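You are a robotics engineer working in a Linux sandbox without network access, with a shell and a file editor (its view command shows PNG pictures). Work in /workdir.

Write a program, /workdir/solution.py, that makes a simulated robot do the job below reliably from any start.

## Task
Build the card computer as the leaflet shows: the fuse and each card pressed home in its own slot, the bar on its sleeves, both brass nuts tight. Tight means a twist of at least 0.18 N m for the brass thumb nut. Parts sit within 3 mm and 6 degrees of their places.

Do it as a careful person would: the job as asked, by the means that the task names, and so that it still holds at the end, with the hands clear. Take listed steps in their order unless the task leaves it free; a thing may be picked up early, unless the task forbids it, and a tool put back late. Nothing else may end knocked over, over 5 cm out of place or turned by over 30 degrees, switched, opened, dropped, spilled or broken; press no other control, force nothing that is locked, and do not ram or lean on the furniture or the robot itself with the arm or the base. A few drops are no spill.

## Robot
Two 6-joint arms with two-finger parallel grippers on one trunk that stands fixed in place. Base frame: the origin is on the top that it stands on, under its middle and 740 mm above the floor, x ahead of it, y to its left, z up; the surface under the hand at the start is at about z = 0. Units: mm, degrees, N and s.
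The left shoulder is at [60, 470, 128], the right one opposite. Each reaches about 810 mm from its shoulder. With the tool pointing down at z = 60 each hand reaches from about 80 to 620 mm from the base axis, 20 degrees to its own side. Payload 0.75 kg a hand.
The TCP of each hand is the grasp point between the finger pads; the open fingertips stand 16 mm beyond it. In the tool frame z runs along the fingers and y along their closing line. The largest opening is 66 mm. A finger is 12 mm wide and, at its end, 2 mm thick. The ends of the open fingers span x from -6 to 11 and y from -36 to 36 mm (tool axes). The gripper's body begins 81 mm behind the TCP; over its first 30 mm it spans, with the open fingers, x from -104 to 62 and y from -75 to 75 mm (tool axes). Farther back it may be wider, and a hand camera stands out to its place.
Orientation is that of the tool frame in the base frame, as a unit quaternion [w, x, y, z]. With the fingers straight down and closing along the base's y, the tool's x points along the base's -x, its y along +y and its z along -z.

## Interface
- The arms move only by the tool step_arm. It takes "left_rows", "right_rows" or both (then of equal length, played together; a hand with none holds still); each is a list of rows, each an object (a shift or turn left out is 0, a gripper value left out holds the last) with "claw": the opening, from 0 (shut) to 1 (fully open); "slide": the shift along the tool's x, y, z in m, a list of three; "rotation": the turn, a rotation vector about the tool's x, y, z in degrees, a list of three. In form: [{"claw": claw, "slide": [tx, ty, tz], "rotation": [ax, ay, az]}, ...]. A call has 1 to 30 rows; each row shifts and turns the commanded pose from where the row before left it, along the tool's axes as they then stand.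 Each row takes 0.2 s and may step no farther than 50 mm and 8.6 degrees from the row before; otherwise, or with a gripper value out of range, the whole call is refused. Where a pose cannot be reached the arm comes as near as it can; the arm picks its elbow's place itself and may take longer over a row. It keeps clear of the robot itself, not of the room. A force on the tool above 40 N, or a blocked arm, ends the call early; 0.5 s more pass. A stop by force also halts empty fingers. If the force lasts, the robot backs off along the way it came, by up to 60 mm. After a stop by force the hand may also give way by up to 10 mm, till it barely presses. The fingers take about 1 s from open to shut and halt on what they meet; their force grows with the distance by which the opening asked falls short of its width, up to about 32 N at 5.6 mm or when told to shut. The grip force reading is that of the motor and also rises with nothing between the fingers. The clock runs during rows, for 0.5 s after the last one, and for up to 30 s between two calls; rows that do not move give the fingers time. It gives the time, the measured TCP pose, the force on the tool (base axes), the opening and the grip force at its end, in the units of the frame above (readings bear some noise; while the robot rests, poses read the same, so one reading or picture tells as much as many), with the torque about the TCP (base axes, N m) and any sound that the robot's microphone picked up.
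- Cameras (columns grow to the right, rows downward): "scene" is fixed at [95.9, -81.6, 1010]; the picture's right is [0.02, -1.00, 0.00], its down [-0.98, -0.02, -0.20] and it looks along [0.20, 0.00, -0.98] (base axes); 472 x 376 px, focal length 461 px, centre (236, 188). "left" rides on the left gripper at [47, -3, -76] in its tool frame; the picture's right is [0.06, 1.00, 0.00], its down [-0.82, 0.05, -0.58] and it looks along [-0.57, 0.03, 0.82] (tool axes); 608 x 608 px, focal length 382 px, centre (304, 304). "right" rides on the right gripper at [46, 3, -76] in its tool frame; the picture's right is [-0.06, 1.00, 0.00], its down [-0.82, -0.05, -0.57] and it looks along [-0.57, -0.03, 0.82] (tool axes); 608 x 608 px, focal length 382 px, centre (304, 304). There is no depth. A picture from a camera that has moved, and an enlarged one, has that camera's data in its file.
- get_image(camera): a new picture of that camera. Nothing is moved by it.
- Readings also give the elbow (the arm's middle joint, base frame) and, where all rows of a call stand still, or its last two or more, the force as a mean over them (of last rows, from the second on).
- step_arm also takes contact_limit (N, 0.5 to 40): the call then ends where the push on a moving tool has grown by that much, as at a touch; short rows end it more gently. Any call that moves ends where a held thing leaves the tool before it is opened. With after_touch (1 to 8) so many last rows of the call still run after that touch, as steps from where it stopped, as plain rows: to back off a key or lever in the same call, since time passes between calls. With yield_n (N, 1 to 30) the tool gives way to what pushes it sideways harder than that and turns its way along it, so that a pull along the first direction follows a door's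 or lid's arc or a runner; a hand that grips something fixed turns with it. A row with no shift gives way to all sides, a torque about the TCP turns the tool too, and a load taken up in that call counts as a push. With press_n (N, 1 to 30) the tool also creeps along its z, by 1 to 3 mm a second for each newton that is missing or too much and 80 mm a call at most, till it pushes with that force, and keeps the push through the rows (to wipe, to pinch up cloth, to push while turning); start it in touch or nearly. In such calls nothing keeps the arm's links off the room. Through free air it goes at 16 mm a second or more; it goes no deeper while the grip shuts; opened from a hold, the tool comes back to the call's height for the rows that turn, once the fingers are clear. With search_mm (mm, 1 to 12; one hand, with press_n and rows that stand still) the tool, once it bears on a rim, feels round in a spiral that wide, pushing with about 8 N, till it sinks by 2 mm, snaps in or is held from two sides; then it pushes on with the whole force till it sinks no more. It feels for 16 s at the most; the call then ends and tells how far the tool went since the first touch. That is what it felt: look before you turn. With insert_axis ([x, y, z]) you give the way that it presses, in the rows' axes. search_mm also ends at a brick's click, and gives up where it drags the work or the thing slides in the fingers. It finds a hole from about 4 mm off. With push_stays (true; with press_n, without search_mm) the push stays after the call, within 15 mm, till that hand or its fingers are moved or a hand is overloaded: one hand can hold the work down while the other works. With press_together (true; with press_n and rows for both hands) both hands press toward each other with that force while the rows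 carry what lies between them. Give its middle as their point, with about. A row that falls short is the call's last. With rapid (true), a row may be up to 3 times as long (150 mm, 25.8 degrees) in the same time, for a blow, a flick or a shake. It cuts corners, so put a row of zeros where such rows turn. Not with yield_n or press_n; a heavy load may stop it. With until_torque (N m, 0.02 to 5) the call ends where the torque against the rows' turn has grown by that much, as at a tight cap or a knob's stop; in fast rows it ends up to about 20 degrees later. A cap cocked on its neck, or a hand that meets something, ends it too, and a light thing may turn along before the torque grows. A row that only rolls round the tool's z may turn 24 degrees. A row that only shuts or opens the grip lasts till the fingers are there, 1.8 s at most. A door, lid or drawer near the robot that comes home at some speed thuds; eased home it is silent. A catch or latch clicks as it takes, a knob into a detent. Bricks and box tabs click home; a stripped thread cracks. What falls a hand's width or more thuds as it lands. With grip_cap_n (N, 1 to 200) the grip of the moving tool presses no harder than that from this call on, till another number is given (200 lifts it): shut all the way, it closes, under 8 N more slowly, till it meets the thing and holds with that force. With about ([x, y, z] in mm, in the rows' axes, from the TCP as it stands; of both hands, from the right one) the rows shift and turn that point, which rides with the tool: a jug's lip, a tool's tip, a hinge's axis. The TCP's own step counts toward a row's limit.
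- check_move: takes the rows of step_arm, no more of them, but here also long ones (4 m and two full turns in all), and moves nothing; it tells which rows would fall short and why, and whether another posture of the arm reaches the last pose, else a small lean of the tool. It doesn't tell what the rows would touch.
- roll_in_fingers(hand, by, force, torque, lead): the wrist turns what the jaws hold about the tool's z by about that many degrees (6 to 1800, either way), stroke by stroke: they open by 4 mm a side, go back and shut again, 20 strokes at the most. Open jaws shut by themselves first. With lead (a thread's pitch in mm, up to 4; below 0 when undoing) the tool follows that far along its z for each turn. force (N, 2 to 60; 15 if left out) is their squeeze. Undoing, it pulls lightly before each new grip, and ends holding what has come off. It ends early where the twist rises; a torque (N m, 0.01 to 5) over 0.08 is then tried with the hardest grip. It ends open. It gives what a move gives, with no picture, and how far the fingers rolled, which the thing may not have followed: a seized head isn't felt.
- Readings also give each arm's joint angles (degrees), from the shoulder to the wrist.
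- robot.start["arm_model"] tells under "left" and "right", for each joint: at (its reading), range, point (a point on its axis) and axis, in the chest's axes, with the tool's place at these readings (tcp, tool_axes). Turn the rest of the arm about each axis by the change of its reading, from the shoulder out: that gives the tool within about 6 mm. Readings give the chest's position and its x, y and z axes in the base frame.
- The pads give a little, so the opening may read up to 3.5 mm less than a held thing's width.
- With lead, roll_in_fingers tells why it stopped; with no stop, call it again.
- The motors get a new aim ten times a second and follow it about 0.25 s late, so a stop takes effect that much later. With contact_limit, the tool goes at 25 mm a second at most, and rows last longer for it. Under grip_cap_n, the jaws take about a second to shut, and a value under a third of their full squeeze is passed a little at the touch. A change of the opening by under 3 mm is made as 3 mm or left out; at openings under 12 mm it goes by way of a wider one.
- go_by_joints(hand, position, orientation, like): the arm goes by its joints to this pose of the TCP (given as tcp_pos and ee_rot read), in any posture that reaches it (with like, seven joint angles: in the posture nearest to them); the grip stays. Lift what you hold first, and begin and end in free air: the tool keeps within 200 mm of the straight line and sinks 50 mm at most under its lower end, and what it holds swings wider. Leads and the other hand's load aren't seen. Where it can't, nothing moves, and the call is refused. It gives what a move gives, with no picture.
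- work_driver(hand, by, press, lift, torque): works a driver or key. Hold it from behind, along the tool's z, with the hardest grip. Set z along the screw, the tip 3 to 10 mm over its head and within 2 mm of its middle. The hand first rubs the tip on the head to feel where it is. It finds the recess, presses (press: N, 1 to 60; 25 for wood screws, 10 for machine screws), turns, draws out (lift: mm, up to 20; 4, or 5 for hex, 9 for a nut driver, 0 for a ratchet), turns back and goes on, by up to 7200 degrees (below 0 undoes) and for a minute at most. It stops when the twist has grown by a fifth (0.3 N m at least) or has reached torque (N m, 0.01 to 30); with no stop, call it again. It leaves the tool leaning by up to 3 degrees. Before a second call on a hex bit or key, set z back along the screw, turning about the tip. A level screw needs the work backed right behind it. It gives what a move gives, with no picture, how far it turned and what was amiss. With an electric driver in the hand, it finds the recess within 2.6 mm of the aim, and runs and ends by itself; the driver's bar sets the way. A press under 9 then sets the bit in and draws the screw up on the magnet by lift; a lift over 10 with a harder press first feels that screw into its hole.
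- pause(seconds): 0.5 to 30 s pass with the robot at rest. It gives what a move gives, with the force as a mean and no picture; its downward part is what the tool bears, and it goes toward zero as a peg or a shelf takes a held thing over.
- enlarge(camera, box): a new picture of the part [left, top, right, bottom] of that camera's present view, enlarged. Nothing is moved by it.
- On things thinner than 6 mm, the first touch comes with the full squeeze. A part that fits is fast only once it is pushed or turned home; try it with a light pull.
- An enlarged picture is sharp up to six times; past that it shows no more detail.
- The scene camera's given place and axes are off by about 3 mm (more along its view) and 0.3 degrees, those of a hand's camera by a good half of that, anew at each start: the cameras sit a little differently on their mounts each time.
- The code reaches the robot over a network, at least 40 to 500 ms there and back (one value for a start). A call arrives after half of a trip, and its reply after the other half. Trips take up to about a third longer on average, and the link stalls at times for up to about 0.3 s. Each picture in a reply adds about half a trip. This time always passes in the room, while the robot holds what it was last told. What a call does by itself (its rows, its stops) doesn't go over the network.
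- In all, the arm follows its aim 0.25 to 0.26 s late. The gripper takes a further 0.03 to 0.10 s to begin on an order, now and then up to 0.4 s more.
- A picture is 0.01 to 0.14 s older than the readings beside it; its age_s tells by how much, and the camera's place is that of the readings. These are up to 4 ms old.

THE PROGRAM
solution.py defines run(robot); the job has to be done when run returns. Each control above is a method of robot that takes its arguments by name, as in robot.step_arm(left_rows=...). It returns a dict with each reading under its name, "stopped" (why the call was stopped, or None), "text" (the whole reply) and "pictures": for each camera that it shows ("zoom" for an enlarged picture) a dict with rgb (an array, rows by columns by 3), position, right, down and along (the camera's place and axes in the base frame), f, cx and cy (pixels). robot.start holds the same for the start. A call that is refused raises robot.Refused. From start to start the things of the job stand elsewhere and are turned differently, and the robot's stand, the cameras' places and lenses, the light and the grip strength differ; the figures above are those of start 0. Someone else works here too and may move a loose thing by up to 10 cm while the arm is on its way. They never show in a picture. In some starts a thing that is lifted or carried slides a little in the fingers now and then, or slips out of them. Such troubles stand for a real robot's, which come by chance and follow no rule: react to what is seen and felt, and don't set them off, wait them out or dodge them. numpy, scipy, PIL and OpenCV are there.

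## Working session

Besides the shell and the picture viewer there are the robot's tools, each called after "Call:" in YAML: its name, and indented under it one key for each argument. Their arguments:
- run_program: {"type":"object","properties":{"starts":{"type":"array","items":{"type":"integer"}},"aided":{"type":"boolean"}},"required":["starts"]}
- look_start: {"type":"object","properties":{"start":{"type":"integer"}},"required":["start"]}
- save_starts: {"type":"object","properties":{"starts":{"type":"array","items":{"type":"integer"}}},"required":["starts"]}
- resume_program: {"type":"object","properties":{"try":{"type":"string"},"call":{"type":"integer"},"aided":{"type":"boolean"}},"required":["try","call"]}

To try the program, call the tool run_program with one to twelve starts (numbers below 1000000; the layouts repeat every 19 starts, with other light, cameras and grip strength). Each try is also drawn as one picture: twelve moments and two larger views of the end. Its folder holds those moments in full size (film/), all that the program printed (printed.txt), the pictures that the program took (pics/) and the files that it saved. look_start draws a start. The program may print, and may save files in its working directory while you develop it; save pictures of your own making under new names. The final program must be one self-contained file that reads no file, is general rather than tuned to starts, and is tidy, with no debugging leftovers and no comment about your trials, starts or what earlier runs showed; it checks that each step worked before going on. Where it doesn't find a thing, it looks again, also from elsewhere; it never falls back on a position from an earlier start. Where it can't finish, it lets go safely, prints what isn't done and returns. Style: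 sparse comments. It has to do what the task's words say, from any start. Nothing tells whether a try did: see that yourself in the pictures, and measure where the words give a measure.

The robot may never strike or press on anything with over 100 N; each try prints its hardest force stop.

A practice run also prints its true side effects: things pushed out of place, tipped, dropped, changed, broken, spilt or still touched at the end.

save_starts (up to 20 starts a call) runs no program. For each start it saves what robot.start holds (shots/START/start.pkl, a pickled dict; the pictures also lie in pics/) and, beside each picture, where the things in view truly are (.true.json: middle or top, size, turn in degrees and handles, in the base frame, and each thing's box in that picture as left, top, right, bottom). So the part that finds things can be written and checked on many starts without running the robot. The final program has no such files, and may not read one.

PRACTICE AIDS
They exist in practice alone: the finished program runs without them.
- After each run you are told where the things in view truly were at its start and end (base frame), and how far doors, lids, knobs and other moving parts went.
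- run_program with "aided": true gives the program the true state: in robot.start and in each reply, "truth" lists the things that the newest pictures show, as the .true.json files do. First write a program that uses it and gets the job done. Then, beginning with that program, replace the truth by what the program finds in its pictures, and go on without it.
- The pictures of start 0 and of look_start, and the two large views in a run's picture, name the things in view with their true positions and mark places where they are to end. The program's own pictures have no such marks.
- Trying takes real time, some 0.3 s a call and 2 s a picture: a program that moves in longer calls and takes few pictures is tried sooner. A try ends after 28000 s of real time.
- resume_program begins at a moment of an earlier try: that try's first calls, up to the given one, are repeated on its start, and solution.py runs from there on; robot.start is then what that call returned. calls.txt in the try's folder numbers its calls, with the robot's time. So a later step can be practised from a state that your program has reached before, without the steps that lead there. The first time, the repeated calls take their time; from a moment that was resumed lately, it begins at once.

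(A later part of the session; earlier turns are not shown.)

```bash
cd /workdir; cat src/d_arm.py src/e_bench.py
```

```text
# ---------------------------------------------------------------- the arms

class Link:
    """The connection to the robot, with its latest readings."""

    def __init__(self, robot):
        self.robot = robot
        self.state = dict(robot.start)
        self.start_pictures = robot.start["pictures"]

    def call(self, control, **arguments):
        reply = getattr(self.robot, control)(**arguments)
        self.state.update(reply)
        return reply

    def picture(self, camera, window=None):
        if window is None:
            return self.call("get_image", camera=camera)["pictures"][camera]
        return self.call("enlarge", camera=camera, box=window)["pictures"]["zoom"]


def camera_pose(picture):
    return with_axes(picture["position"], [picture[k] for k in ("right", "down", "along")])


class Kinematics:
    """One arm's geometry. A Kalman filter learns how its readings err: joint offsets, sag, base and camera mount."""

    PRIOR = np.r_[1, 1, 1, 2.5, 2.5, 3, 2, 2.5, 4, 4, 20, 20, 4, 0.5, 0.5, 3, 0.2, 0.2, 0.3, 0.2, 0.2, 0.2]
    SCATTER = np.diag(np.square([0.3, 0.3, 0.3, 0.07, 0.07, 0.07]))

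    def __init__(self, state, side):
        model = state["arm_model"][side]
        self.used = [i for i, axis in enumerate(model["axis"]) if norm(axis) > 0.5]
        chest = with_axes(state["chest position"], state["chest axes"])
        self.zero = np.array(model["at"])[self.used]
        self.limits = np.array(model["range"])[self.used]
        self.pivots = apply(chest, np.array(model["point"])[self.used])
        self.axes = unit(np.array(model["axis"])[self.used]) @ chest[:3, :3].T
        self.rest = chest @ with_axes(model["tcp"], model["tool_axes"])
        self.wrist = apply(inv(self.rest), self.pivots[4])
        self.world = np.eye(4)
        self.errors = np.zeros(len(self.PRIOR))
        self.doubt = np.diag(np.square(self.PRIOR))

    def chain(self, q):
        """Tool pose, and the point and direction of each joint, in the robot's base frame."""
        T, points, axes = np.eye(4), [], []
        for point, axis, angle in zip(self.pivots, self.axes, q - self.zero):
            points.append(T[:3, :3] @ point + T[:3, 3])
            axes.append(T[:3, :3] @ axis)
            joint = frame(0, 0, 0, *(axis * angle))
            joint[:3, 3] = point - joint[:3, :3] @ point
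            T = T @ joint
        return T @ self.rest, np.array(points), np.array(axes)

    def solve(self, pose):
        """Joint angles for a pose in the base frame, elbow up and wrist bent down; None when out of reach."""
        axes, shoulder = self.axes, self.pivots[1]
        upper, fore = self.pivots[2] - shoulder, self.pivots[4] - self.pivots[2]
        wrist = apply(pose, self.wrist) - shoulder
        cosine = (wrist @ wrist - upper @ upper - fore @ fore) / (2 * norm(upper) * norm(fore))
        if abs(cosine) > 1:
            return None
        q = np.zeros(6)

        def turned(*joints):
            return np.linalg.multi_dot([np.eye(3)] + [frame(0, 0, 0, *(axes[j] * q[j]))[:3, :3] for j in joints])

        q[0] = angle_about(axes[0], np.cross(axes[1], UP), wrist)
        q[2] = np.degrees(np.arccos(cosine)) - angle_about(axes[2], upper, fore)
        q[1] = angle_about(axes[1], upper + turned(2) @ fore, wrist @ turned(0))
        left = turned(0, 1, 2).T @ pose[:3, :3] @ self.rest[:3, :3].T
        pointing = left @ self.rest[:3, 2]
        q[3] = angle_about(axes[3], self.rest[:3, 2], pointing)
        q[4] = angle_about(axes[4], self.rest[:3, 2], pointing @ turned(3))
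        q[5] = angle_about(axes[5], axes[4], left @ axes[4] @ turned(3, 4))
        return (q + self.zero + 180) % 360 - 180

    def loads(self, q):
        """The weight's leverage on each joint."""
        T, points, axes = self.chain(q)
        masses = np.array([points[1] + points[2], points[2] + points[4], 1.2 * points[4] + 0.8 * T[:3, 3]]) / 2
        load = [(masses[first:] - points[j]).sum(0) @ [axes[j, 1], -axes[j, 0], 0] for j, first in ((1, 0), (2, 1), (3, 2), (4, 2))]
        return np.r_[0, load, 0] / 1200

    def give(self, q, errors):
        """How far each joint truly stands from its reading."""
        return errors[:6] + np.r_[0, errors[6:10], 0] * self.loads(q)

    def command(self, q):
        """The joint angles to ask for, as the shoulder comes to rest below its command."""
        return q - [0, 2.3, 0, 0, 0, 0] * (self.loads(q) - self.loads(self.zero))

    def base(self, errors):
        return self.world @ frame(*self.pivots[0]) @ frame(*errors[10:16]) @ frame(*-self.pivots[0])

    def corrected(self, q, reading, errors):
        bent = self.chain(q + self.give(q, errors))[0]
        return self.base(errors) @ bent @ inv(self.chain(q)[0]) @ reading @ frame(*errors[16:])

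    def posture(self, target):
        """The joint readings that put the tool at the target; None when out of reach."""
        q = self.solve(inv(self.base(self.errors)) @ target @ inv(frame(*self.errors[16:])))
        if q is None:
            return None
        q = q - self.give(q - self.give(q, self.errors), self.errors)
        return q if (q > self.limits[:, 0] + 3).all() and (q < self.limits[:, 1] - 3).all() else None

    def predict(self, q):
        return self.base(self.errors) @ self.chain(q + self.give(q, self.errors))[0] @ frame(*self.errors[16:])

    def strain(self, target):
        """A cost that grows as the arm nears a stretched elbow, a straight wrist or a joint's limit."""
        q = self.posture(target)
        if q is None or q[2] < 26 or q[4] < 15:
            return np.inf
        room = np.minimum(q - self.limits[:, 0], self.limits[:, 1] - q)
        return (max(0, 60 - q[2]) / 15) ** 2 + (max(0, 40 - q[4]) / 15) ** 2 + np.maximum(0, 2 - room / 8).sum() + abs(q[5]) / 300

    def uncertainty(self, q, reading):
        """Sensitivity of the tool's pose (in its own axes) to the errors, and its covariance."""
        back = inv(self.corrected(q, reading, self.errors))
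        trials = self.errors + 0.01 * np.eye(len(self.errors))
        H = np.array([gap(np.eye(4), back @ self.corrected(q, reading, e)) / 0.01 for e in trials]).T
        return H, H @ self.doubt @ H.T + self.SCATTER

    def learn(self, H, covariance, change, information):
        gain = self.doubt @ H.T @ inv(covariance)
        self.errors = self.errors + gain @ change
        self.doubt = self.doubt - gain @ (covariance - inv(inv(covariance) + information)) @ gain.T


class Arm(Kinematics):
    SLACK = np.array([1.0, 1.5, 1.2, 1.4, 0.7, 0.8])

    def __init__(self, link, side):
        super().__init__(link.state, side)
        self.link, self.side = link, side
        self.mount = inv(self.rest) @ camera_pose(link.state["pictures"][side])
        self.gains = white_balance([link.state["pictures"][side]])
        self.aim = self.reading()
        self.parked, self.anchor = False, None

    def value(self, name):
        return self.link.state[f"{self.side}_{name}"]

    def joints(self):
        return np.array(self.value("joint angles"))[self.used]

    def width(self):
        return self.value("gripper_width")

    def reading(self):
        T = frame(*self.value("tcp_pos"))
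        T[:3, :3] = Rotation.from_quat(np.roll(self.value("ee_rot"), -1)).as_matrix()
        return T

    def tool(self):
        return self.corrected(self.joints(), self.reading(), self.errors)

    def find_fingers(self, picture):
        """Corrects the camera's mount by where it sees the fingers."""
        fit = fit_model(finger_outline(self.width()), np.eye(4), [View(picture, self.mount)], [],
                        [2, 2, 3, 0.15, 0.15, 0.15], self.mount, 5)
        if fit.score > 0.8:
            self.mount = inv(fit.pose) @ self.mount
        return fit.score > 0.8

    def view(self, picture):
        """The picture with its camera's pose: the one last located, if the arm has not moved since."""
        still = self.anchor is not None and norm(gap(self.anchor[0], self.reading())) < 0.15
        view = View(picture, self.anchor[1] if still else self.tool() @ self.mount, [(finger_blind(self.width()), inv(self.mount))], self.gains)
        view.located = still
        return view

    def locate(self, view, landmark, scene):
        """Corrects the view, and later readings, by where the picture shows the fixed landmark."""
        H, covariance = self.uncertainty(self.joints(), self.reading())
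        tool = view.pose @ inv(self.mount)
        lever = apply(inv(tool), np.zeros(3))
        spread = np.c_[np.eye(3), np.radians(np.cross(np.eye(3), lever)).T]
        reach = np.clip(3 * np.sqrt(np.trace(spread @ covariance @ spread.T)), 2.5, 30)
        fit = fit_model(landmark, np.eye(4), [view], scene, covariance, tool, reach)
        change = gap(np.eye(4), inv(tool) @ inv(fit.pose) @ tool)
        if fit.score < 0.62 or fit.count < 60 or change @ inv(covariance) @ change > 60:
            return False
        self.learn(H, covariance, change, fit.information)
        view.pose, view.located = inv(fit.pose) @ view.pose, True
        self.anchor = self.reading(), view.pose
        return True

    def find_board(self, picture, board):
        """Makes the board's frame this arm's world, if the picture shows it."""
        view = self.view(picture)
        for guess in board_guesses(view):
            fit = fit_model(board, guess, [view], [], [15, 15, 20, 5, 5, 5], reach=16)
            if fit.score > 0.68 and fit.count > 150:
                eye = inv(fit.pose) @ view.pose
                turn = frame(rz=-heading(fit.pose))
                self.world = frame(*(eye[:2, 3] - (turn @ view.pose)[:2, 3])) @ turn
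                H, covariance = self.uncertainty(self.joints(), self.reading())
                self.learn(H, covariance, gap(np.eye(4), inv(self.tool()) @ eye @ inv(self.mount)), inv(100 * self.SCATTER))
                return True
        return False

    def step(self, rows, **options):
        return self.link.call("step_arm", **{f"{self.side}_rows": rows}, **options)

    def claw(self, opening, **options):
        self.step([{"claw": float(np.clip(opening / 66, 0, 1))}, {}], **options)

    def roll(self, **options):
        lag = gap(self.reading(), self.aim)
        reply = self.link.call("roll_in_fingers", hand=self.side, **options)
        self.aim = moved(self.reading(), lag)
        return reply

    def play(self, poses, rest=1, **options):
        """Commands a list of poses (as read). Returns why it stopped early, if it did."""
        poses = [T for a, b in zip([self.aim] + poses, poses) for T in line(a, b, 40, 8)]
        for first in range(0, len(poses), 26):
            chunk, before = poses[first:first + 26], self.reading()
            steps = [inv(a) @ b for a, b in zip([self.aim] + chunk, chunk)]
            rows = [{"slide": (s[:3, 3] / 1000).tolist(), "rotation": turn_of(s).tolist()} for s in steps]
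            stopped = self.step(rows + [{}] * rest, **options)["stopped"]
            if stopped:
                got = moved(self.aim, gap(before, self.reading()))
                path = [T for a, b in zip([self.aim] + chunk, chunk) for T in line(a, b, 0.5)]
                self.aim = min(path, key=lambda T: norm(gap(T, got)))
                return stopped
            self.aim = chunk[-1]
        return None

    def nudged(self, change):
        """The present command, shifted and turned in world axes."""
        return moved(self.aim, (np.reshape(np.r_[change, 0, 0, 0][:6], (2, 3)) @ self.world[:3, :3]).ravel())

    def shift(self, change, step=12.0, **options):
        return self.play(line(self.aim, self.nudged(change), step), **options)

    def swing(self, postures):
        stopped = self.play([self.chain(q)[0] for q in postures])
        if stopped:
            self.aim = self.reading()
            raise Trouble(f"the {self.side} arm was stopped on its way ({stopped})")

    def settle(self, target, tip=np.eye(4), within=0.5, tries=8):
        """Steers to the target. Every try comes in from above and from the same side, so that friction acts alike."""
        q, above = self.posture(target), self.posture(raised(target, 12))
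        if q is None or above is None:
            raise Trouble(f"the {self.side} arm cannot reach its target")
        slack = np.copysign(np.maximum(np.abs(above - q), self.SLACK), above - q)
        for attempt in range(tries):
            q = self.solve(self.nudged(gap(self.tool(), target) * (0.75 if attempt else 1)))
            if q is None:
                break
            self.swing([q + k * slack for k in (0.5, 1, 1, 0.66, 0.33, 0.13, 0)])
            miss = gap(self.tool() @ tip, target @ tip)
            if norm(miss[:2]) < within and abs(miss[2]) < 3 * within and norm(miss[3:]) < 1.5 * within:
                return True
        return False

    def lift(self, height, step=7.0):
        """Goes straight up. The joints first take up their slack, or the tool would start off sideways."""
        start, q, above = self.tool(), self.solve(self.aim), self.solve(raised(self.aim, 10))
        if q is not None and above is not None:
            self.swing([q + 0.7 * self.SLACK * np.clip((above - q) / 0.3, -1, 1)])
        for count in range(int(height / step) + 6):
            miss = gap(self.tool(), raised(start, height))
            if miss[2] < 3 or self.shift(np.r_[0.7 * miss[:2], min(step + 2 * count, miss[2] + 1)], 4.0):
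                break

    def force(self):
        return self.world[:3, :3] @ self.value("wrist_force")

    def lower(self, target, tip=np.eye(4), limit=8.0, firm=0.0):
        """Goes straight down, giving way sideways, till it has reached the target's height and pushes as firmly as
        asked, or till the push stays at the limit. Then it eases off. Returns the height left."""
        start, aim, idle = self.tool(), self.aim, self.force()
        limit, stalls, left = min(limit, 36 - idle[2]), 0, np.inf
        for count in range(90):
            miss, push = gap(self.tool() @ tip, target @ tip), self.force() - idle
            stalls = stalls + 1 if push[2] > limit - 1.5 and left + miss[2] < 0.5 else 0
            left = -miss[2]
            if stalls > 2 or (left < 1.0 and push[2] > firm if firm else left < 0.5):
                break
            side = (0 if firm else 0.5) * np.clip(miss[:2], -1.2, 1.2) + (push[2] > 5) * np.clip(0.2 * push[:2], -1.5, 1.5)
            drop = np.clip(0.4 * (limit + 1 - push[2]), 0, 2.5) if push[2] > 3.5 else min(4 + count, 7)
            if self.shift(np.r_[side, -min(drop, max(0.9 * left, 2.5 if firm else 1))], 3.0):
                break
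        if push[2] > 5:
            self.play([raised(aim, self.tool()[2, 3] - start[2, 3])])
        return left


# ---------------------------------------------------------------- what is on the bench

CELL, CORNER, CELLS = 2.0, -600.0, 650


def cells_of(points):
    return np.clip(np.round((points[..., :2] - CORNER) / CELL).astype(int), 0, CELLS - 1)


def disc(radius):
    return cv2.getStructuringElement(cv2.MORPH_ELLIPSE, (2 * int(radius / CELL) + 1,) * 2)


def height_map(scene):
    heights = np.zeros((CELLS, CELLS), np.float32)
    tops = [apply(pose, piece.points) for shape, pose in scene for piece in shape.pieces]
    for points in sorted(tops, key=lambda p: p[:, 2].max()):
        cv2.fillConvexPoly(heights, cv2.convexHull(cells_of(points)[:, ::-1].astype(np.int32)), float(points[:, 2].max()))
    return heights


@functools.lru_cache(None)
def hand_points(width):
    pieces = hand_pieces(width)
    return [np.vstack([p.surface(spacing) for p in group]) for group, spacing in ((pieces[:2], 3), (pieces[2:4], 5), (pieces[4:], 8))]


class Terrain:
    """A height map, grown by several margins."""

    MARGINS = ((0, 2, 4), (2, 4, 10), (4, 10, 20))

    def __init__(self, heights):
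        self.grown = {m: cv2.dilate(heights - 2 * (heights < 10), disc(m)) for m in (0, 2, 4, 10, 20)}

    def depth(self, points, margin):
        """How far the lowest of the points lies under the grown surface."""
        i, j = cells_of(points).T
        return (self.grown[margin][i, j] - points[:, 2]).max()

    def crowding(self, tool, width):
        """A cost for how near the hand comes to things; infinite if it touches."""
        groups = [apply(tool, points) for points in hand_points(round(width))]
        for margins, cost in zip(self.MARGINS, (np.inf, 8.0, 2.0)):
            if any(self.depth(g, m) + k * m > 0 for g, m, k in zip(groups, margins, (0, 0.7, 0.7))):
                return cost
        return 0.0


class Bench:
    def __init__(self):
        self.board = Shape(board_pieces())
        self.parts = [Card(name) for name in ("video", "sound", "serial", "processor", "memory", "program")]
        self.parts += [Fuse(), Sleeve(ROD_X), Sleeve(-ROD_X), Bar(), Nut(ROD_X), Nut(-ROD_X)]
        self.ground = np.zeros((CELLS, CELLS), np.float32)

    def scene(self, without=None):
        return [(self.board, np.eye(4))] + [(p.shape, p.pose) for p in self.parts if p.pose is not None and p is not without]

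    def terrain(self, without=None):
        return Terrain(np.maximum(self.ground, height_map(self.scene(without))))

    def chart(self, views, trunk):
        """Bounds the heights of unknown things: they rise from wherever the bare bench was never seen."""
        axis = CORNER + CELL * np.arange(CELLS)
        grid = np.stack(np.meshgrid(axis, axis, 0.0, indexing="ij"), -1)[:, :, 0]
        bare, low = np.zeros((2, CELLS, CELLS), np.uint8)
        for view in views:
            pixels, depth = view.project(grid)
            seen = (pixels > 2).all(2) & (pixels < view.size - 3).all(2) & (norm(grid - view.pose[:3, 3], axis=2) < 2 * view.pose[2, 3])
            bare |= seen & (view.sample(view.mask("bench"), pixels) > 0)
            low |= seen & (view.sample(cv2.morphologyEx(view.mask("pink"), cv2.MORPH_OPEN, np.ones((5, 5))), pixels) > 0)
        standing = [(p.shape, p.pose) for p in self.parts if p.pose is not None and p.place()[2] > 32]
        lying = [thing for thing in self.scene() if all(thing[0] is not shape for shape, _ in standing)]
        bare = cv2.morphologyEx(bare, cv2.MORPH_OPEN, disc(4)) | (cv2.dilate(height_map(lying), disc(6)) > 0)
        low = (low & (cv2.dilate(height_map(self.scene()[1:]), disc(50)) > 0)) | (cv2.dilate(height_map(standing), disc(14)) > 0)
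        covered = cv2.morphologyEx(1 - bare, cv2.MORPH_OPEN, disc(2))
        unknown = cv2.morphologyEx(covered & (1 - low), cv2.MORPH_OPEN, disc(6))
        small = unknown & (1 - cv2.morphologyEx(unknown, cv2.MORPH_OPEN, disc(66)))
        near, inside = (CELL * cv2.distanceTransform(m, cv2.DIST_L2, 5) for m in (covered, unknown))
        self.ground = np.maximum.reduce([np.minimum(4 * near, 37), np.minimum(6 * inside, 100) * small, np.minimum(2.2 * inside, 270)])
        self.ground[norm(grid[..., :2] - trunk[:2], axis=2) < 35] = 900

    def refit(self, part, guess, views, reach=7.0):
        pivot = guess @ frame(*part.centre)
        return fit_model(part.shape, guess, views, self.scene(part), part.spread, pivot, reach)

    def search(self, part, views, near=None, radius=np.inf):
        """Finds the part in any of the views. Returns whether it did."""
        others = [p.place() for p in self.parts if p.name == part.name and p is not part and p.pose is not None]
        guesses = []
        for view in views:
            for match, pose in part_guesses(part, view, self.scene(part)):
                place = apply(pose, part.centre)
                sight = view.pose[:3, 3] - place
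                if (sight[2] > 0.5 * norm(sight) and all(norm(place - other) > 23 for other in others)
                        and (near is None or norm(place - near) < radius)):
                    guesses.append((match - norm(sight) / 2000, pose, view))
        best, found = 0.0, None
        for match, pose, view in sorted(guesses, key=lambda g: -g[0])[:10]:
            fit = self.refit(part, pose, [view])
            if fit.score > part.least and match * fit.score ** 2 > best:
                best, found = match * fit.score ** 2, fit.pose
        if found is not None:
            part.pose = found
        return found is not None
```

```bash
cd /workdir; cat src/f_job.py; cat dev/trace.py dev/e11.py dev/e12.py
```

```text
# ---------------------------------------------------------------- the job

# Hand poses in the robot's base frame: x, y, z, yaw, tilt.
PARKING = {"left": (190, 400, 290, -50, 0), "right": (190, -430, 290, 50, 0)}
SURVEY = {"left": [(210, 30, 270, -40, 0), (290, 130, 270, -75, 0), (170, 160, 270, -70, -8), (170, 300, 270, -45, -8),
                   (330, 400, 270, -75, -5)],
          "right": [(130, -230, 270, 10, -5), (130, -200, 270, 80, 0), (270, -130, 270, 45, 0), (320, -290, 270, 80, 5),
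                    (290, -430, 270, 70, -8), (140, -400, 270, 45, -8)]}


Plan = collections.namedtuple("Plan", "cost arm grip start goal final", defaults=[True])


def eased(count):
    s = np.arange(1, count + 1) / count
    return s * s * (3 - 2 * s)


class Job:
    def __init__(self, robot):
        self.link = Link(robot)
        self.arms = [Arm(self.link, side) for side in ("right", "left")]
        self.bench = Bench()

    def other(self, arm):
        return self.arms[arm is self.arms[0]]

    # ------------------------------------------------------------ getting about

    def sweep(self, arm, *postures, pace=28.0):
        """Moves through the postures, joint by joint."""
        path, q = [], arm.solve(arm.aim)
        q = arm.joints() if q is None else q
        for end in map(arm.command, postures):
            length = norm(arm.chain(end)[0][:3, 3] - arm.chain(q)[0][:3, 3])
            count = int(1.5 * max(length / pace, np.abs(end - q).max() / 6)) + 1
            path += [q + (end - q) * s for s in eased(count)]
            q = end
        arm.swing(path)

    def travel(self, arm, target, load=None):
        """Goes up, across and down to the target, as low as leaves room under the hand and its load."""
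        terrain, start, routes = self.bench.terrain(load), arm.tool(), []
        points = hand_points(round(arm.width())) + ([apply(load.held, load.surface)] if load else [])
        for level in np.arange(0, 260, 20) + max(start[2, 3], target[2, 3]):
            corners = [raised(T, level - T[2, 3]) for T in (start, target)]
            corners = [next((q for dz in range(0, 200, 20) if (q := arm.posture(raised(T, -dz))) is not None and q[2] > 22), None)
                       for T in corners]
            if corners[0] is None or corners[1] is None:
                continue
            path = [arm.predict(corners[0] + (corners[1] - corners[0]) * s) for s in np.linspace(0, 1, 30)]
            direct = norm(gap(start, target)) < 25
            depth = max(terrain.depth(apply(T, group), 4 if direct else 20) for T in path for group in points) + (0 if direct else 15)
            routes.append((max(depth, 0), level, corners))
            if depth <= 0:
                break
        end = arm.posture(target)
        if end is None or not routes or min(routes)[0] > 12:
            raise Trouble(f"no clear way for the {arm.side} arm")
        level, corners = min(routes)[1:]
        rise = arm.predict(corners[0])[2, 3] - start[2, 3]
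        if rise > 5:
            arm.shift([0, 0, rise], 20)
        self.sweep(arm, corners[1], end)
        arm.parked = False

    def park(self, arm):
        if not arm.parked:
            x, y, z, yaw, tilt = PARKING[arm.side]
            self.travel(arm, arm.base(arm.errors) @ hand_pose((x, y, z), yaw, tilt))
            arm.parked = True

    # ------------------------------------------------------------ looking

    def look(self, arm, at=None, span=240.0):
        """A view from the hand's camera, enlarged round a point if one is given, and located by the board if it shows."""
        window = None
        if at is not None:
            whole = arm.view(self.link.start_pictures[arm.side])
            if not whole.located:
                whole = self.look(arm)
            pixel, depth = whole.project(at)
            half = float(np.clip(whole.f * span / depth / 2, 51, 300))
            corner = np.clip(pixel - half, 0, whole.size - 2 * half)
            window = [int(v) for v in np.r_[corner, corner + 2 * half]]
        view = arm.view(self.link.picture(arm.side, window))
        other = self.other(arm)
        view.blinds.append((Shape(hand_pieces(other.width())), inv(view.pose) @ other.tool()))
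        if not view.located:
            arm.locate(view, self.bench.board, self.bench.scene()[1:])
        return view

    def survey(self):
        """Finds the board with each camera, then the parts and the things that stand in the way."""
        views = []
        for arm in self.arms:
            x, y, z, yaw, tilt = PARKING[arm.side]
            self.sweep(arm, arm.solve(hand_pose((x, y, z), yaw, tilt)))
        for arm in self.arms:
            shots = []
            for x, y, z, yaw, tilt in SURVEY[arm.side] + [PARKING[arm.side]]:
                self.sweep(arm, arm.solve(hand_pose((x, y, z), yaw, tilt)), pace=38)
                shots.append((self.link.picture(arm.side), dict(self.link.state)))
            arm.parked = True
            arm.gains = white_balance([picture for picture, _ in shots])
            if not any(arm.find_fingers(picture) for picture, _ in shots):
                raise Trouble(f"the {arm.side} camera doesn't show its fingers")
            if not any(arm.find_board(picture, self.bench.board) for picture in self.replay(shots)):
                raise Trouble(f"the {arm.side} camera doesn't show the computer")
            for picture in self.replay(shots):
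                arm.locate(arm.view(picture), self.bench.board, [])
            views += [arm.view(picture) for picture in self.replay(shots)]
        for part in self.bench.parts:
            self.bench.search(part, views)
        self.bench.chart(views, self.arms[0].base(self.arms[0].errors)[:3, 3])

    def replay(self, shots):
        """Yields earlier pictures, each with the readings put back to what they were then."""
        now = self.link.state
        try:
            for picture, self.link.state in shots:
                yield picture
        finally:
            self.link.state = now

    def watch(self, arm, part):
        """Brings the other hand's camera to where it has a clear sight of the part."""
        watcher, terrain, spots = self.other(arm), self.bench.terrain(), []
        point = apply(part.pose, part.tip)
        side = 1 if watcher.side == "left" else -1
        hand = np.vstack([apply(arm.tool(), g[::8]) for g in hand_points(round(arm.width()))]
                         + [np.linspace(*apply(arm.base(arm.errors), arm.chain(arm.joints())[1][[2, 4]]), 12)])
        hiding = self.bench.scene(part) + [(Shape(hand_pieces(arm.width())), arm.tool())]
        marks = apply(part.pose, part.surface[::len(part.surface) // 40 + 1])
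        for bearing, distance, height in itertools.product(range(60, 151, 15), (210, 260, 320), (110, 160)):
            offset = apply(frame(rz=side * bearing), [distance, 0, height])
            pose = hand_pose(point + offset, side * bearing + 180, np.degrees(np.arctan2(distance + 20, height + 40)) - 32)
            cost = watcher.strain(pose) + abs(bearing - 120) / 60 + distance / 100
            if cost < np.inf:
                own = np.vstack([apply(pose, g[::8]) for g in hand_points(66)])
                if terrain.depth(own, 20) < -20 and norm(own[:, None] - hand, axis=2).min() > 70:
                    eye = (pose @ watcher.mount)[:3, 3]
                    hidden = np.min([shape.cast(T, eye, unit(marks - eye))[0] for shape, T in hiding], 0) < norm(marks - eye, axis=1) - 3
                    spots.append((cost + 6 * hidden.mean(), pose))
        if spots:
            self.travel(watcher, min(spots, key=lambda s: s[0])[1])
        return bool(spots)

    def sight(self, arm, part):
        """Views of the part from the working hand and, if it is watching, from the other."""
        watcher = self.other(arm)
        views = [] if watcher.parked else [self.look(watcher, part.place(), part.span)]
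        return [self.look(arm)] + [view for view in views if view.located]

    # ------------------------------------------------------------ choosing a grip

    def effort(self, arm, pose, width, rise, terrain):
        cost = np.inf if pose[2, 2] > -0.4 else arm.strain(pose)
        if cost < np.inf:
            cost += terrain.crowding(pose, width)
        return cost + arm.strain(raised(pose, rise)) if cost < np.inf else cost

    def plans(self, part, starts, goals):
        """The ways to take the part from one of the starts to one of the goals, the cheapest first."""
        terrain, known, ways, plans = self.bench.terrain(part), {}, [], []

        def effort(arm, pose, width, rise):
            key = arm.side, width, rise, (pose.round(1) + 0.0).tobytes()
            if key not in known:
                known[key] = self.effort(arm, pose, width, rise, terrain)
            return known[key]

        for arm, grip in itertools.product(self.arms, part.grips):
            if len(starts) > 1 or effort(arm, starts[0] @ grip.pose, grip.opening, part.pull + 25) < np.inf:
                ways += [(grip.cost + effort(arm, goal @ grip.pose, grip.width + 8, part.entry + 30), arm, grip, goal) for goal in goals]
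        ways = sorted((way for way in ways if way[0] < np.inf), key=lambda way: way[0])
        if len(starts) > 1:
            ways = list({(way[2].pose.round(1)[2, 2], way[0].round(1)): way for way in ways}.values())[:10]
        for (cost, arm, grip, goal), start in itertools.product(ways, starts):
            plans.append(Plan(cost + effort(arm, start @ grip.pose, grip.opening, part.pull + 25), arm, grip, start, goal))
        return sorted((plan for plan in plans if plan.cost < np.inf), key=lambda plan: plan.cost)

    def choose(self, part, aside=False):
        """A plan that takes the part to its place or else, as a first step, to a free spot from where one does."""
        goals = [part.goal @ twin for twin in part.twins]
        direct = [] if aside else self.plans(part, [part.pose], goals)[:1]
        if part.awkward < np.inf and not (direct and (direct[0].cost < part.awkward or part.moves > 1)):
            terrain, base = self.bench.terrain(part), self.arms[0].base(self.arms[0].errors)
            spots = [apply(base, (x, y, 0)) * [1, 1, 0] for x in range(110, 440, 45) for y in range(-380, 260, 45)]
            spots = [spot for spot in spots if terrain.depth(spot + [[15, 15, 0], [15, -15, 0], [-15, 15, 0], [-15, -15, 0]], 20) <= 0]
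            onward = self.plans(part, [frame(*spot) @ resting for spot in spots for resting in part.restings[0]], goals)
            tried = set()
            for later in onward:
                if len(tried) > 60 or (direct and later.cost > direct[0].cost - 6):
                    break
                if id(later.start) not in tried:
                    tried.add(id(later.start))
                    for first in self.plans(part, [part.pose], [later.start @ twin for twin in part.twins])[:1]:
                        if not direct or first.cost < direct[0].cost - 4:
                            return first._replace(final=False)
        if not direct:
            raise Trouble(f"the {part.name} is out of reach")
        return direct[0]

    def assign(self, part):
        """Of two like parts, takes the one for this place that suits both places best."""
        for other in self.bench.parts:
            if other.name == part.name and other is not part and not other.done and other.pose is not None:
                costs = []
                for _ in range(2):
                    best = [self.plans(p, [p.pose], [p.goal @ twin for twin in p.twins])[:1] for p in (part, other)]
                    costs.append(sum(plan[0].cost if plan else 40 for plan in best))
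                    part.pose, other.pose = other.pose, part.pose
                if costs[1] < costs[0]:
                    part.pose, other.pose = other.pose, part.pose

    # ------------------------------------------------------------ picking up

    def fetch(self, part, aside=False):
        """Picks the part up. Returns the plan that goes with the grip."""
        for _ in range(6):
            plan = self.choose(part, aside)
            arm, grip = plan.arm, plan.grip
            self.park(self.other(arm))
            if arm.width() < 60:
                arm.claw(66)
            self.travel(arm, raised(part.pose @ grip.pose @ frame(z=-15), 30))
            view, expected = self.look(arm), part.pose
            fit = self.bench.refit(part, part.pose, [view], 12)
            if fit.score > part.least:
                part.pose = fit.pose
            elif not self.bench.search(part, [view], part.place(), 130):
                raise Trouble(f"the {part.name} is not where it was")
            if norm(gap(expected, part.pose)) > 14:
                continue
            target = part.pose @ grip.pose
            arm.claw(grip.opening)
            arm.settle(raised(target, 22), within=1.0, tries=4)
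            if arm.lower(target) < 3:
                arm.claw(0)
                part.held = inv(arm.tool()) @ part.pose
                part.held[1, 3] = inv(grip.pose)[1, 3]
                if -4 < arm.width() - grip.width < 2:
                    arm.lift(part.pull)
                    return plan
            part.held = None
            arm.claw(grip.opening)
            arm.lift(35)
        raise Trouble(f"the {part.name} could not be picked up")

    # ------------------------------------------------------------ fitting

    def inspect(self, arm, part, spread):
        """Measures how the part sits in the fingers."""
        part.pose = arm.tool() @ part.held
        views = self.sight(arm, part)
        guess = arm.tool() @ part.held
        for wider in (1, 4):
            fit = fit_model(part.shape, guess, views, self.bench.scene(part), np.multiply(spread, [wider, 1, wider, 1, wider, 1]),
                            arm.tool() @ frame(z=11), 4 * spread[0] * wider ** 0.6)
            if fit.score > part.least:
                part.pose, part.held = fit.pose, inv(arm.tool()) @ fit.pose
                return
        raise Trouble(f"the {part.name} doesn't show in the hand")

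    def insert(self, arm, part, goal):
        """Brings the held part over its place and leads it in as far as a light push takes it."""
        self.travel(arm, raised(goal, part.entry + 24) @ inv(part.held), part)
        part.pose = arm.tool() @ part.held
        self.watch(arm, part)
        tip, ready = frame(*part.tip), raised(goal, part.entry + 3)
        for attempt in range(7):
            self.inspect(arm, part, [2.5, 0.4, 2.5, 1.5, 3.5, 1])
            for _ in range(3):
                arm.settle(ready @ inv(part.held), part.held @ tip, 0.6, 6)
                self.inspect(arm, part, [1, 0.4, 1, 0.7, 1, 0.7])
                miss = gap(part.pose @ tip, ready @ tip)
                if norm(miss[:2]) < 0.8 and norm(miss[3:]) < 1.0:
                    break
            left = arm.lower(goal @ inv(part.held), part.held @ tip, part.feel + attempt)
            if left < part.catch:
                return
            arm.lift(part.entry + 8 - left)
        raise Trouble(f"the {part.name} doesn't go in")

    def release(self, arm, part, grip):
        part.pose, part.held = arm.tool() @ part.held, None
        arm.claw(grip.width + 10)
        arm.lift(30, 10)

    def set_down(self, arm, part, plan):
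        self.travel(arm, raised(plan.goal, 25) @ inv(part.held), part)
        self.inspect(arm, part, [2.5, 0.4, 2.5, 1.5, 3.5, 1])
        target = plan.goal @ inv(part.held)
        arm.settle(raised(target, 8), within=1.5, tries=3)
        arm.lower(raised(target, -4), limit=4)
        self.release(arm, part, plan.grip)
        part.pose, part.moves = plan.goal, part.moves + 1

    def height_left(self, arm, part):
        """How far the part stands above its place, by sight."""
        views = self.sight(arm, part)
        fit = fit_model(part.shape, part.pose, views, self.bench.scene(part), [1, 1, 4, 1.5, 1.5, 0.7], part.pose @ frame(*part.tip), 9)
        if fit.score < part.least:
            raise Trouble(f"the {part.name} doesn't show in its place")
        part.pose = fit.pose
        return fit.pose[2, 3] - part.goal[2, 3]

    def press(self, part):
        """Pushes the part home with the fingertips. Returns the arm that did."""
        terrain = self.bench.terrain(part)
        cost, arm, way = min(((way.cost + self.effort(arm, part.pose @ way.pose, 0, 30, terrain), arm, way)
                              for arm in self.arms for way in part.presses), key=lambda option: option[0])
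        if cost == np.inf:
            raise Trouble(f"the {part.name} is out of reach")
        if norm(self.other(arm).tool()[:3, 3] - part.place()) < 150:
            self.park(self.other(arm))
        self.travel(arm, raised(part.pose @ way.pose, 30))
        arm.claw(0)
        self.look(arm)
        arm.settle(raised(part.pose @ way.pose, 4), within=0.8, tries=5)
        arm.lower(raised(part.pose, part.goal[2, 3] - part.pose[2, 3]) @ way.pose, limit=36, firm=28)
        arm.lift(30, 10)
        arm.claw(40)
        return arm

    def screw(self, arm, part):
        for _ in range(6):
            reply = arm.roll(by=1080, lead=1.0, force=15, torque=0.3)
            if "twist" in str(reply["stopped"]):
                break

    def install(self, part):
        self.assign(part)
        plan = self.fetch(part)
        while not plan.final:
            self.set_down(plan.arm, part, plan)
            plan = self.fetch(part)
        arm = plan.arm
        self.insert(arm, part, plan.goal)
        if part.presses:
            arm.lower(plan.goal @ inv(part.held), part.held @ frame(*part.tip), 32, 24)
        if isinstance(part, Nut):
            self.screw(arm, part)
        self.release(arm, part, plan.grip)
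        part.pose = plan.goal
        self.finish(arm, part)

    def finish(self, arm, part):
        for _ in range(4):
            if self.height_left(arm, part) < 0.9 or not part.presses:
                part.done = True
                return
            arm = self.press(part)
        raise Trouble(f"the {part.name} doesn't go home")


import pickle,os,time,traceback
np.set_printoptions(precision=1,suppress=True,linewidth=200)
_L=open('log.txt','w'); _N={'calls':0,'t':0,'im':0}
def vec(T): return gap(np.eye(4),T)
def log(*a): print('[%d %.0fs]'%(_N['calls'],_N['t']),*[('%.2f'%x if isinstance(x,(float,np.floating)) else x) for x in a],file=_L,flush=True)
def overlay(view,shape,T,scene):
    im=np.ascontiguousarray((255*(view.rgb[:,:,::-1]/255)**.8).astype(np.uint8))
    e,_,P,ac,st=expected_edges(view,shape,T,list(scene))
    if len(e):
        fo,s=edge_candidates(view,P,ac,st,1.2); px,d=view.project(P); good=((abs(fo)<np.maximum(.45*view.f/d,1.3)[:,None])&(s>.15)).any(1)
        for q,a,g in zip(px,ac,good):
            t=a[::-1]*[1,-1]*1.2; cv2.line(im,tuple(np.round((q-t)*16).astype(int)),tuple(np.round((q+t)*16).astype(int)),(0,255,255) if g else (255,0,255),1,cv2.LINE_AA,4)
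    return im
_call=Link.call
def _c(self,control,**k):
    r=_call(self,control,**k); _N['calls']+=1; _N['t']=r.get('time',_N['t'])
    if r.get('stopped'): log('   STOP',r['stopped'][:130])
    snd=[l for l in r.get('text','').split('\n') if any(w in l.lower() for w in('sound','click','thud','crack','felt','rolled','sank','short'))]
    if snd: log('   TEXT',' | '.join(snd)[:400])
    return r
Link.call=_c
_fit=fit_model; _N['quiet']=0
def fit_model(shape,guess,views,scene,spread,pivot=None,reach=6.0):
    f=_fit(shape,guess,views,scene,spread,pivot,reach)
    if not _N['quiet'] and 0<len(shape.pieces)<12 and len(shape.edges)>6:
        _N['im']+=1; n='f%03d'%_N['im']; log('  fit',n,f.score,f.count,'moved',gap(guess,f.pose),'at',vec(f.pose))
        if views: cv2.imwrite(n+'.jpg',np.hstack([overlay(v,shape,f.pose,scene) for v in views]))
        pickle.dump(([(cv2.imencode('.png',v.rgb)[1],v.f,v.centre,v.pose,v.blinds) for v in views],shape,guess,scene,spread,pivot,reach,f.pose),open(n+'.pkl','wb'))
    return f
def _wrap(cls,name,pre=None,post=None,quiet=False):
    g=getattr(cls,name,None)
    if g is None: return
    def w(self,*a,**k):
        if pre: pre(self,*a,**k)
        _N['quiet']+=quiet
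        try: r=g(self,*a,**k)
        except Trouble as e:
            if not getattr(e,'seen',0): log('TROUBLE in',name,e); e.seen=1
            raise
        finally: _N['quiet']-=quiet
        if post: post(self,r,*a,**k)
        return r
    setattr(cls,name,w)
def _miss(s,target,tip=np.eye(4),*a,**k): return gap(s.tool()@tip,target@tip)
def _c0(s,*a,**k): _N['c0']=_N['calls']; _N['F']=[]
_wrap(Arm,'settle',_c0,lambda s,r,*a,**k:log('  settle',r,_N['calls']-_N['c0'],_miss(s,*a,**k)))
_wrap(Arm,'lower',_c0,lambda s,r,*a,**k:log('  lower',_N['calls']-_N['c0'],_miss(s,*a,**k),'left %.1f'%r,'F',' '.join('%.0f/%.0f'%f for f in _N['F'][-30:])))
_wrap(Arm,'claw',None,lambda s,r,o,**k:log('  claw',o,s.width(),s.value('finger_force')) if o<1 else 0)
_wrap(Arm,'locate',lambda s,v,*a:_N.__setitem__('b',v.pose),lambda s,r,v,*a:0 if _N['quiet'] or r and norm(vec(v.pose@inv(_N['b'])))<1.5 else log('  locate',s.side,r,vec(v.pose@inv(_N['b']))))
_wrap(Bench,'search',None,lambda s,r,p,*a,**k:log('  search',p.name,r,vec(p.pose) if r else ''),True)
_wrap(Job,'survey',None,None,True)
_wrap(Job,'choose',None,lambda s,r,p,*a,**k:log(' plan',p.name,r.cost,r.arm.side,r.final,'pick',r.arm.posture(p.pose@r.grip.pose),'lean %.0f'%(180-lean(p.pose@r.grip.pose)),'put',r.arm.posture(r.goal@r.grip.pose),'lean %.0f'%(180-lean(r.goal@r.grip.pose)),'' if r.final else vec(r.goal)))
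_wrap(Job,'travel',None,lambda s,r,a,T,*b:log('  travel miss',gap(a.tool(),T)[:3]) if norm(gap(a.tool(),T)[:3])>9 else 0)
_wrap(Job,'watch',None,lambda s,r,a,p,*b:log('  watch',r,s.other(a).tool()[:3,3]))
_wrap(Job,'fetch',lambda s,p,*a,**k:log('FETCH',p.name))
_wrap(Job,'insert',lambda s,a,p,*b,**k:log('INSERT',p.name))
_wrap(Job,'press',lambda s,p,*b,**k:log('PRESS',p.name))
_J=open('joints.txt','w')
def _rec(s,r,*a,**k):
    _N.setdefault('F',[]).append((s.tool()[2,3],s.value('wrist_force')[2]))
    qa,qr=s.solve(s.aim),s.solve(s.reading())
    if qa is not None and qr is not None: print(_N['calls'],int(s.side=='left'),int(bool(r)),*np.r_[qa,qr,s.value('wrist_force'),s.value('wrist_torque'),vec(s.tool())[:3]].round(3),file=_J,flush=True)
_wrap(Arm,'play',None,_rec)
def _l0(s,*a,**k): _N['l0']=s.tool(); _N['c0']=_N['calls']
_wrap(Arm,'lift',_l0,lambda s,r,*a,**k:log('  lift',_N['calls']-_N['c0'],gap(_N['l0'],s.tool())))
_wrap(Arm,'roll',None,lambda s,r,*a,**k:log('  roll',k,vec(s.tool())[:3],s.width(),'|',r['stopped'],'|',[l for l in r['text'].split('\n') if not l.startswith(('left_','right_','chest','time'))]))
def renew(job):
    old=job.bench.parts; job.bench.parts=Bench().parts; job.bench.board=Bench().board
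    for p,o in zip(job.bench.parts,old): p.pose=o.pose; p.done=getattr(o,'done',False); p.held=o.held
    for a in job.arms: a.anchor=None
def snap(job,name):
    r=job.link.robot; job.link.robot=None; pickle.dump((job,dict(_N)),open(f'job_{name}.pkl','wb')); job.link.robot=r; log('SNAP',name)
def unsnap(robot,path):
    job,n=pickle.load(open('/workdir/runs/'+path,'rb')); job.link.robot=robot; renew(job); job.link.state.update({k:v for k,v in robot.start.items() if k!='pictures'}); return job
import sys,types
_M=types.ModuleType(__name__); _M.__dict__.update(globals())
_dump=pickle.dump; _load=pickle.load
class _P:
    @staticmethod
    def dump(o,f): sys.modules[__name__]=_M; _dump(o,f)
    @staticmethod
    def load(f): sys.modules[__name__]=_M; return _load(f)
pickle=_P
def run(robot):
  try:
    job=Job(robot); job.survey(); snap(job,'sur')
    for i,part in enumerate(job.bench.parts):
        job.install(part); snap(job,str(i))
  except Exception: log(traceback.format_exc())
def run(robot):
  try:
    job=unsnap(robot,'019_start2/job_1.pkl'); _N['calls']=173; P=job.bench.parts
    job.finish(job.arms[0],P[1])
    for i in (2,7,8,9,10,11):
        job.install(P[i]); snap(job,str(i))
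  except Exception: log(traceback.format_exc()[-600:])
```

```bash
cd /workdir; ls runs/020_start2 | head -80; tail -40 runs/020_start2/log.txt | cut -c1-220; wc -l runs/020_start2/calls.txt; tail -3 runs/020_start2/calls.txt | cut -c1-200
```

```text
calls.txt
f001.jpg
f001.pkl
f002.jpg
f002.pkl
f003.jpg
f003.pkl
f004.jpg
f004.pkl
f005.jpg
f005.pkl
f006.jpg
f006.pkl
f007.jpg
f007.pkl
f008.jpg
f008.pkl
f009.jpg
f009.pkl
f010.jpg
f010.pkl
f011.jpg
f011.pkl
f012.jpg
f012.pkl
f013.jpg
f013.pkl
f014.jpg
f014.pkl
f015.jpg
f015.pkl
f016.jpg
f016.pkl
film
film.png
job_2.pkl
job_7.pkl
joints.txt
log.txt
pics
printed.txt
solution.py
[308 511s]   lift 6 [-0.4  0.1 32.8 -0.6  1.3  0.4]
[308 511s] INSERT sleeve
[312 529s]   travel miss [ 0.2 -1.6 10.5]
[313 535s]   watch True [  4.2 186.  284. ]
[316 535s]   fit f009 0.72 151 moved [ 0.6 -0.5 -0.5 -0.5 -0.6 -0.2] at [110.9   0.1 123.1  -0.7   0.7  59.8]
[320 546s]   settle True 4 [ 0.4  0.2 -0.4 -0.1  0.1 -0.1]
[323 546s]   fit f010 0.77 152 moved [-0.4 -0.1 -0.3  0.   0.1  0.1] at [111.1  -0.3 112.6   0.1  -0.1  60.1]
[329 561s]   settle True 6 [-0.   0.4  0.7  0.1 -0.2  0. ]
[332 561s]   fit f011 0.78 151 moved [ 0.   0.1  0.3 -0.   0.1 -0.1] at [112.   -0.2 112.2  -0.    0.3  59.9]
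[339 571s]   lower 7 [  1.4  -2.1 -97.4  -0.2  -0.2   0.2] left 98.9 F 179/3 177/7 177/4 177/11 177/13 176/13 175/-2
[341 574s]   lift 2 [ 1.  -1.   8.7 -0.9 -0.2  0. ]
[344 574s]   fit f012 0.82 153 moved [ 1.1 -3.1  1.4 -2.8 -0.8 -0.1] at [113.   -3.  117.   -3.6   1.   59.7]
[350 589s]   settle True 6 [ 0.4  0.3 -0.   0.1  0.1  0.1]
[353 589s]   fit f013 0.81 153 moved [-0.4  0.1 -1.2  0.   0.   0.1] at [111.1  -0.3 111.2  -0.2  -0.   60. ]
[357 600s]   settle True 4 [ 0.3  0.1  0.6  0.1 -0.2 -0. ]
[360 600s]   fit f014 0.80 153 moved [-0.  -0.  -0.5 -0.1 -0.1  0. ] at [111.6  -0.2 111.3  -0.1   0.2  60. ]
[378 628s]   lower 18 [ 0.1 -1.3 -0.  -1.2  0.1 -0.3] left 0.0 F 178/3 172/2 168/2 163/5 155/2 148/2 142/2 134/2 129/3 122/3 115/3 107/2 101/4 94/3 88/3 81/3 78/4 78/3
[384 638s]   lift 5 [-0.3  0.3 30.3 -1.5  1.3 -0.1]
[387 638s]   fit f015 0.79 117 moved [-0.3 -0.9 -0.5 -0.2  0.1 -0. ] at [111.7  -0.9   9.   -0.2   0.2  60. ]
[387 638s] SNAP 7
[387 638s] FETCH sleeve
[387 638s]  plan sleeve 2.34 left True pick [ 51.1  33.7  73.2 -25.   79.  -74.9] lean 30 put [ 68.   29.3  79.8  19.8  43.1 151.4] lean 30 
[392 660s]   travel miss [-1.7  0.4 10.3]
[393 660s]   locate left False [ 0.  0.  0. -0.  0. -0.]
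[393 660s]   fit f016 0.25 24 moved [-3.9  1.8  0.2 -0.  -0.   0. ] at [ 96.8 239.2   6.3  -0.    0.    0. ]
[393 660s]   search sleeve False 
[393 660s] TROUBLE in fetch the sleeve is not where it was
[393 660s] Traceback (most recent call last):
  File "solution.py", line 1432, in run
    job.install(P[i]); snap(job,str(i))
    ~~~~~~~~~~~^^^^^^
  File "solution.py", line 1321, in install
    plan = self.fetch(part)
  File "solution.py", line 1379, in w
    try: r=g(self,*a,**k)
           ~^^^^^^^^^^^^^
  File "solution.py", line 1219, in fetch
    raise Trouble(f"the {part.name} is not where it was")
<run_path>.Trouble: the sleeve is not where it was

393 runs/020_start2/calls.txt
391 658.3 s step_arm
392 660.3 s step_arm
393 660.5 s get_image
```

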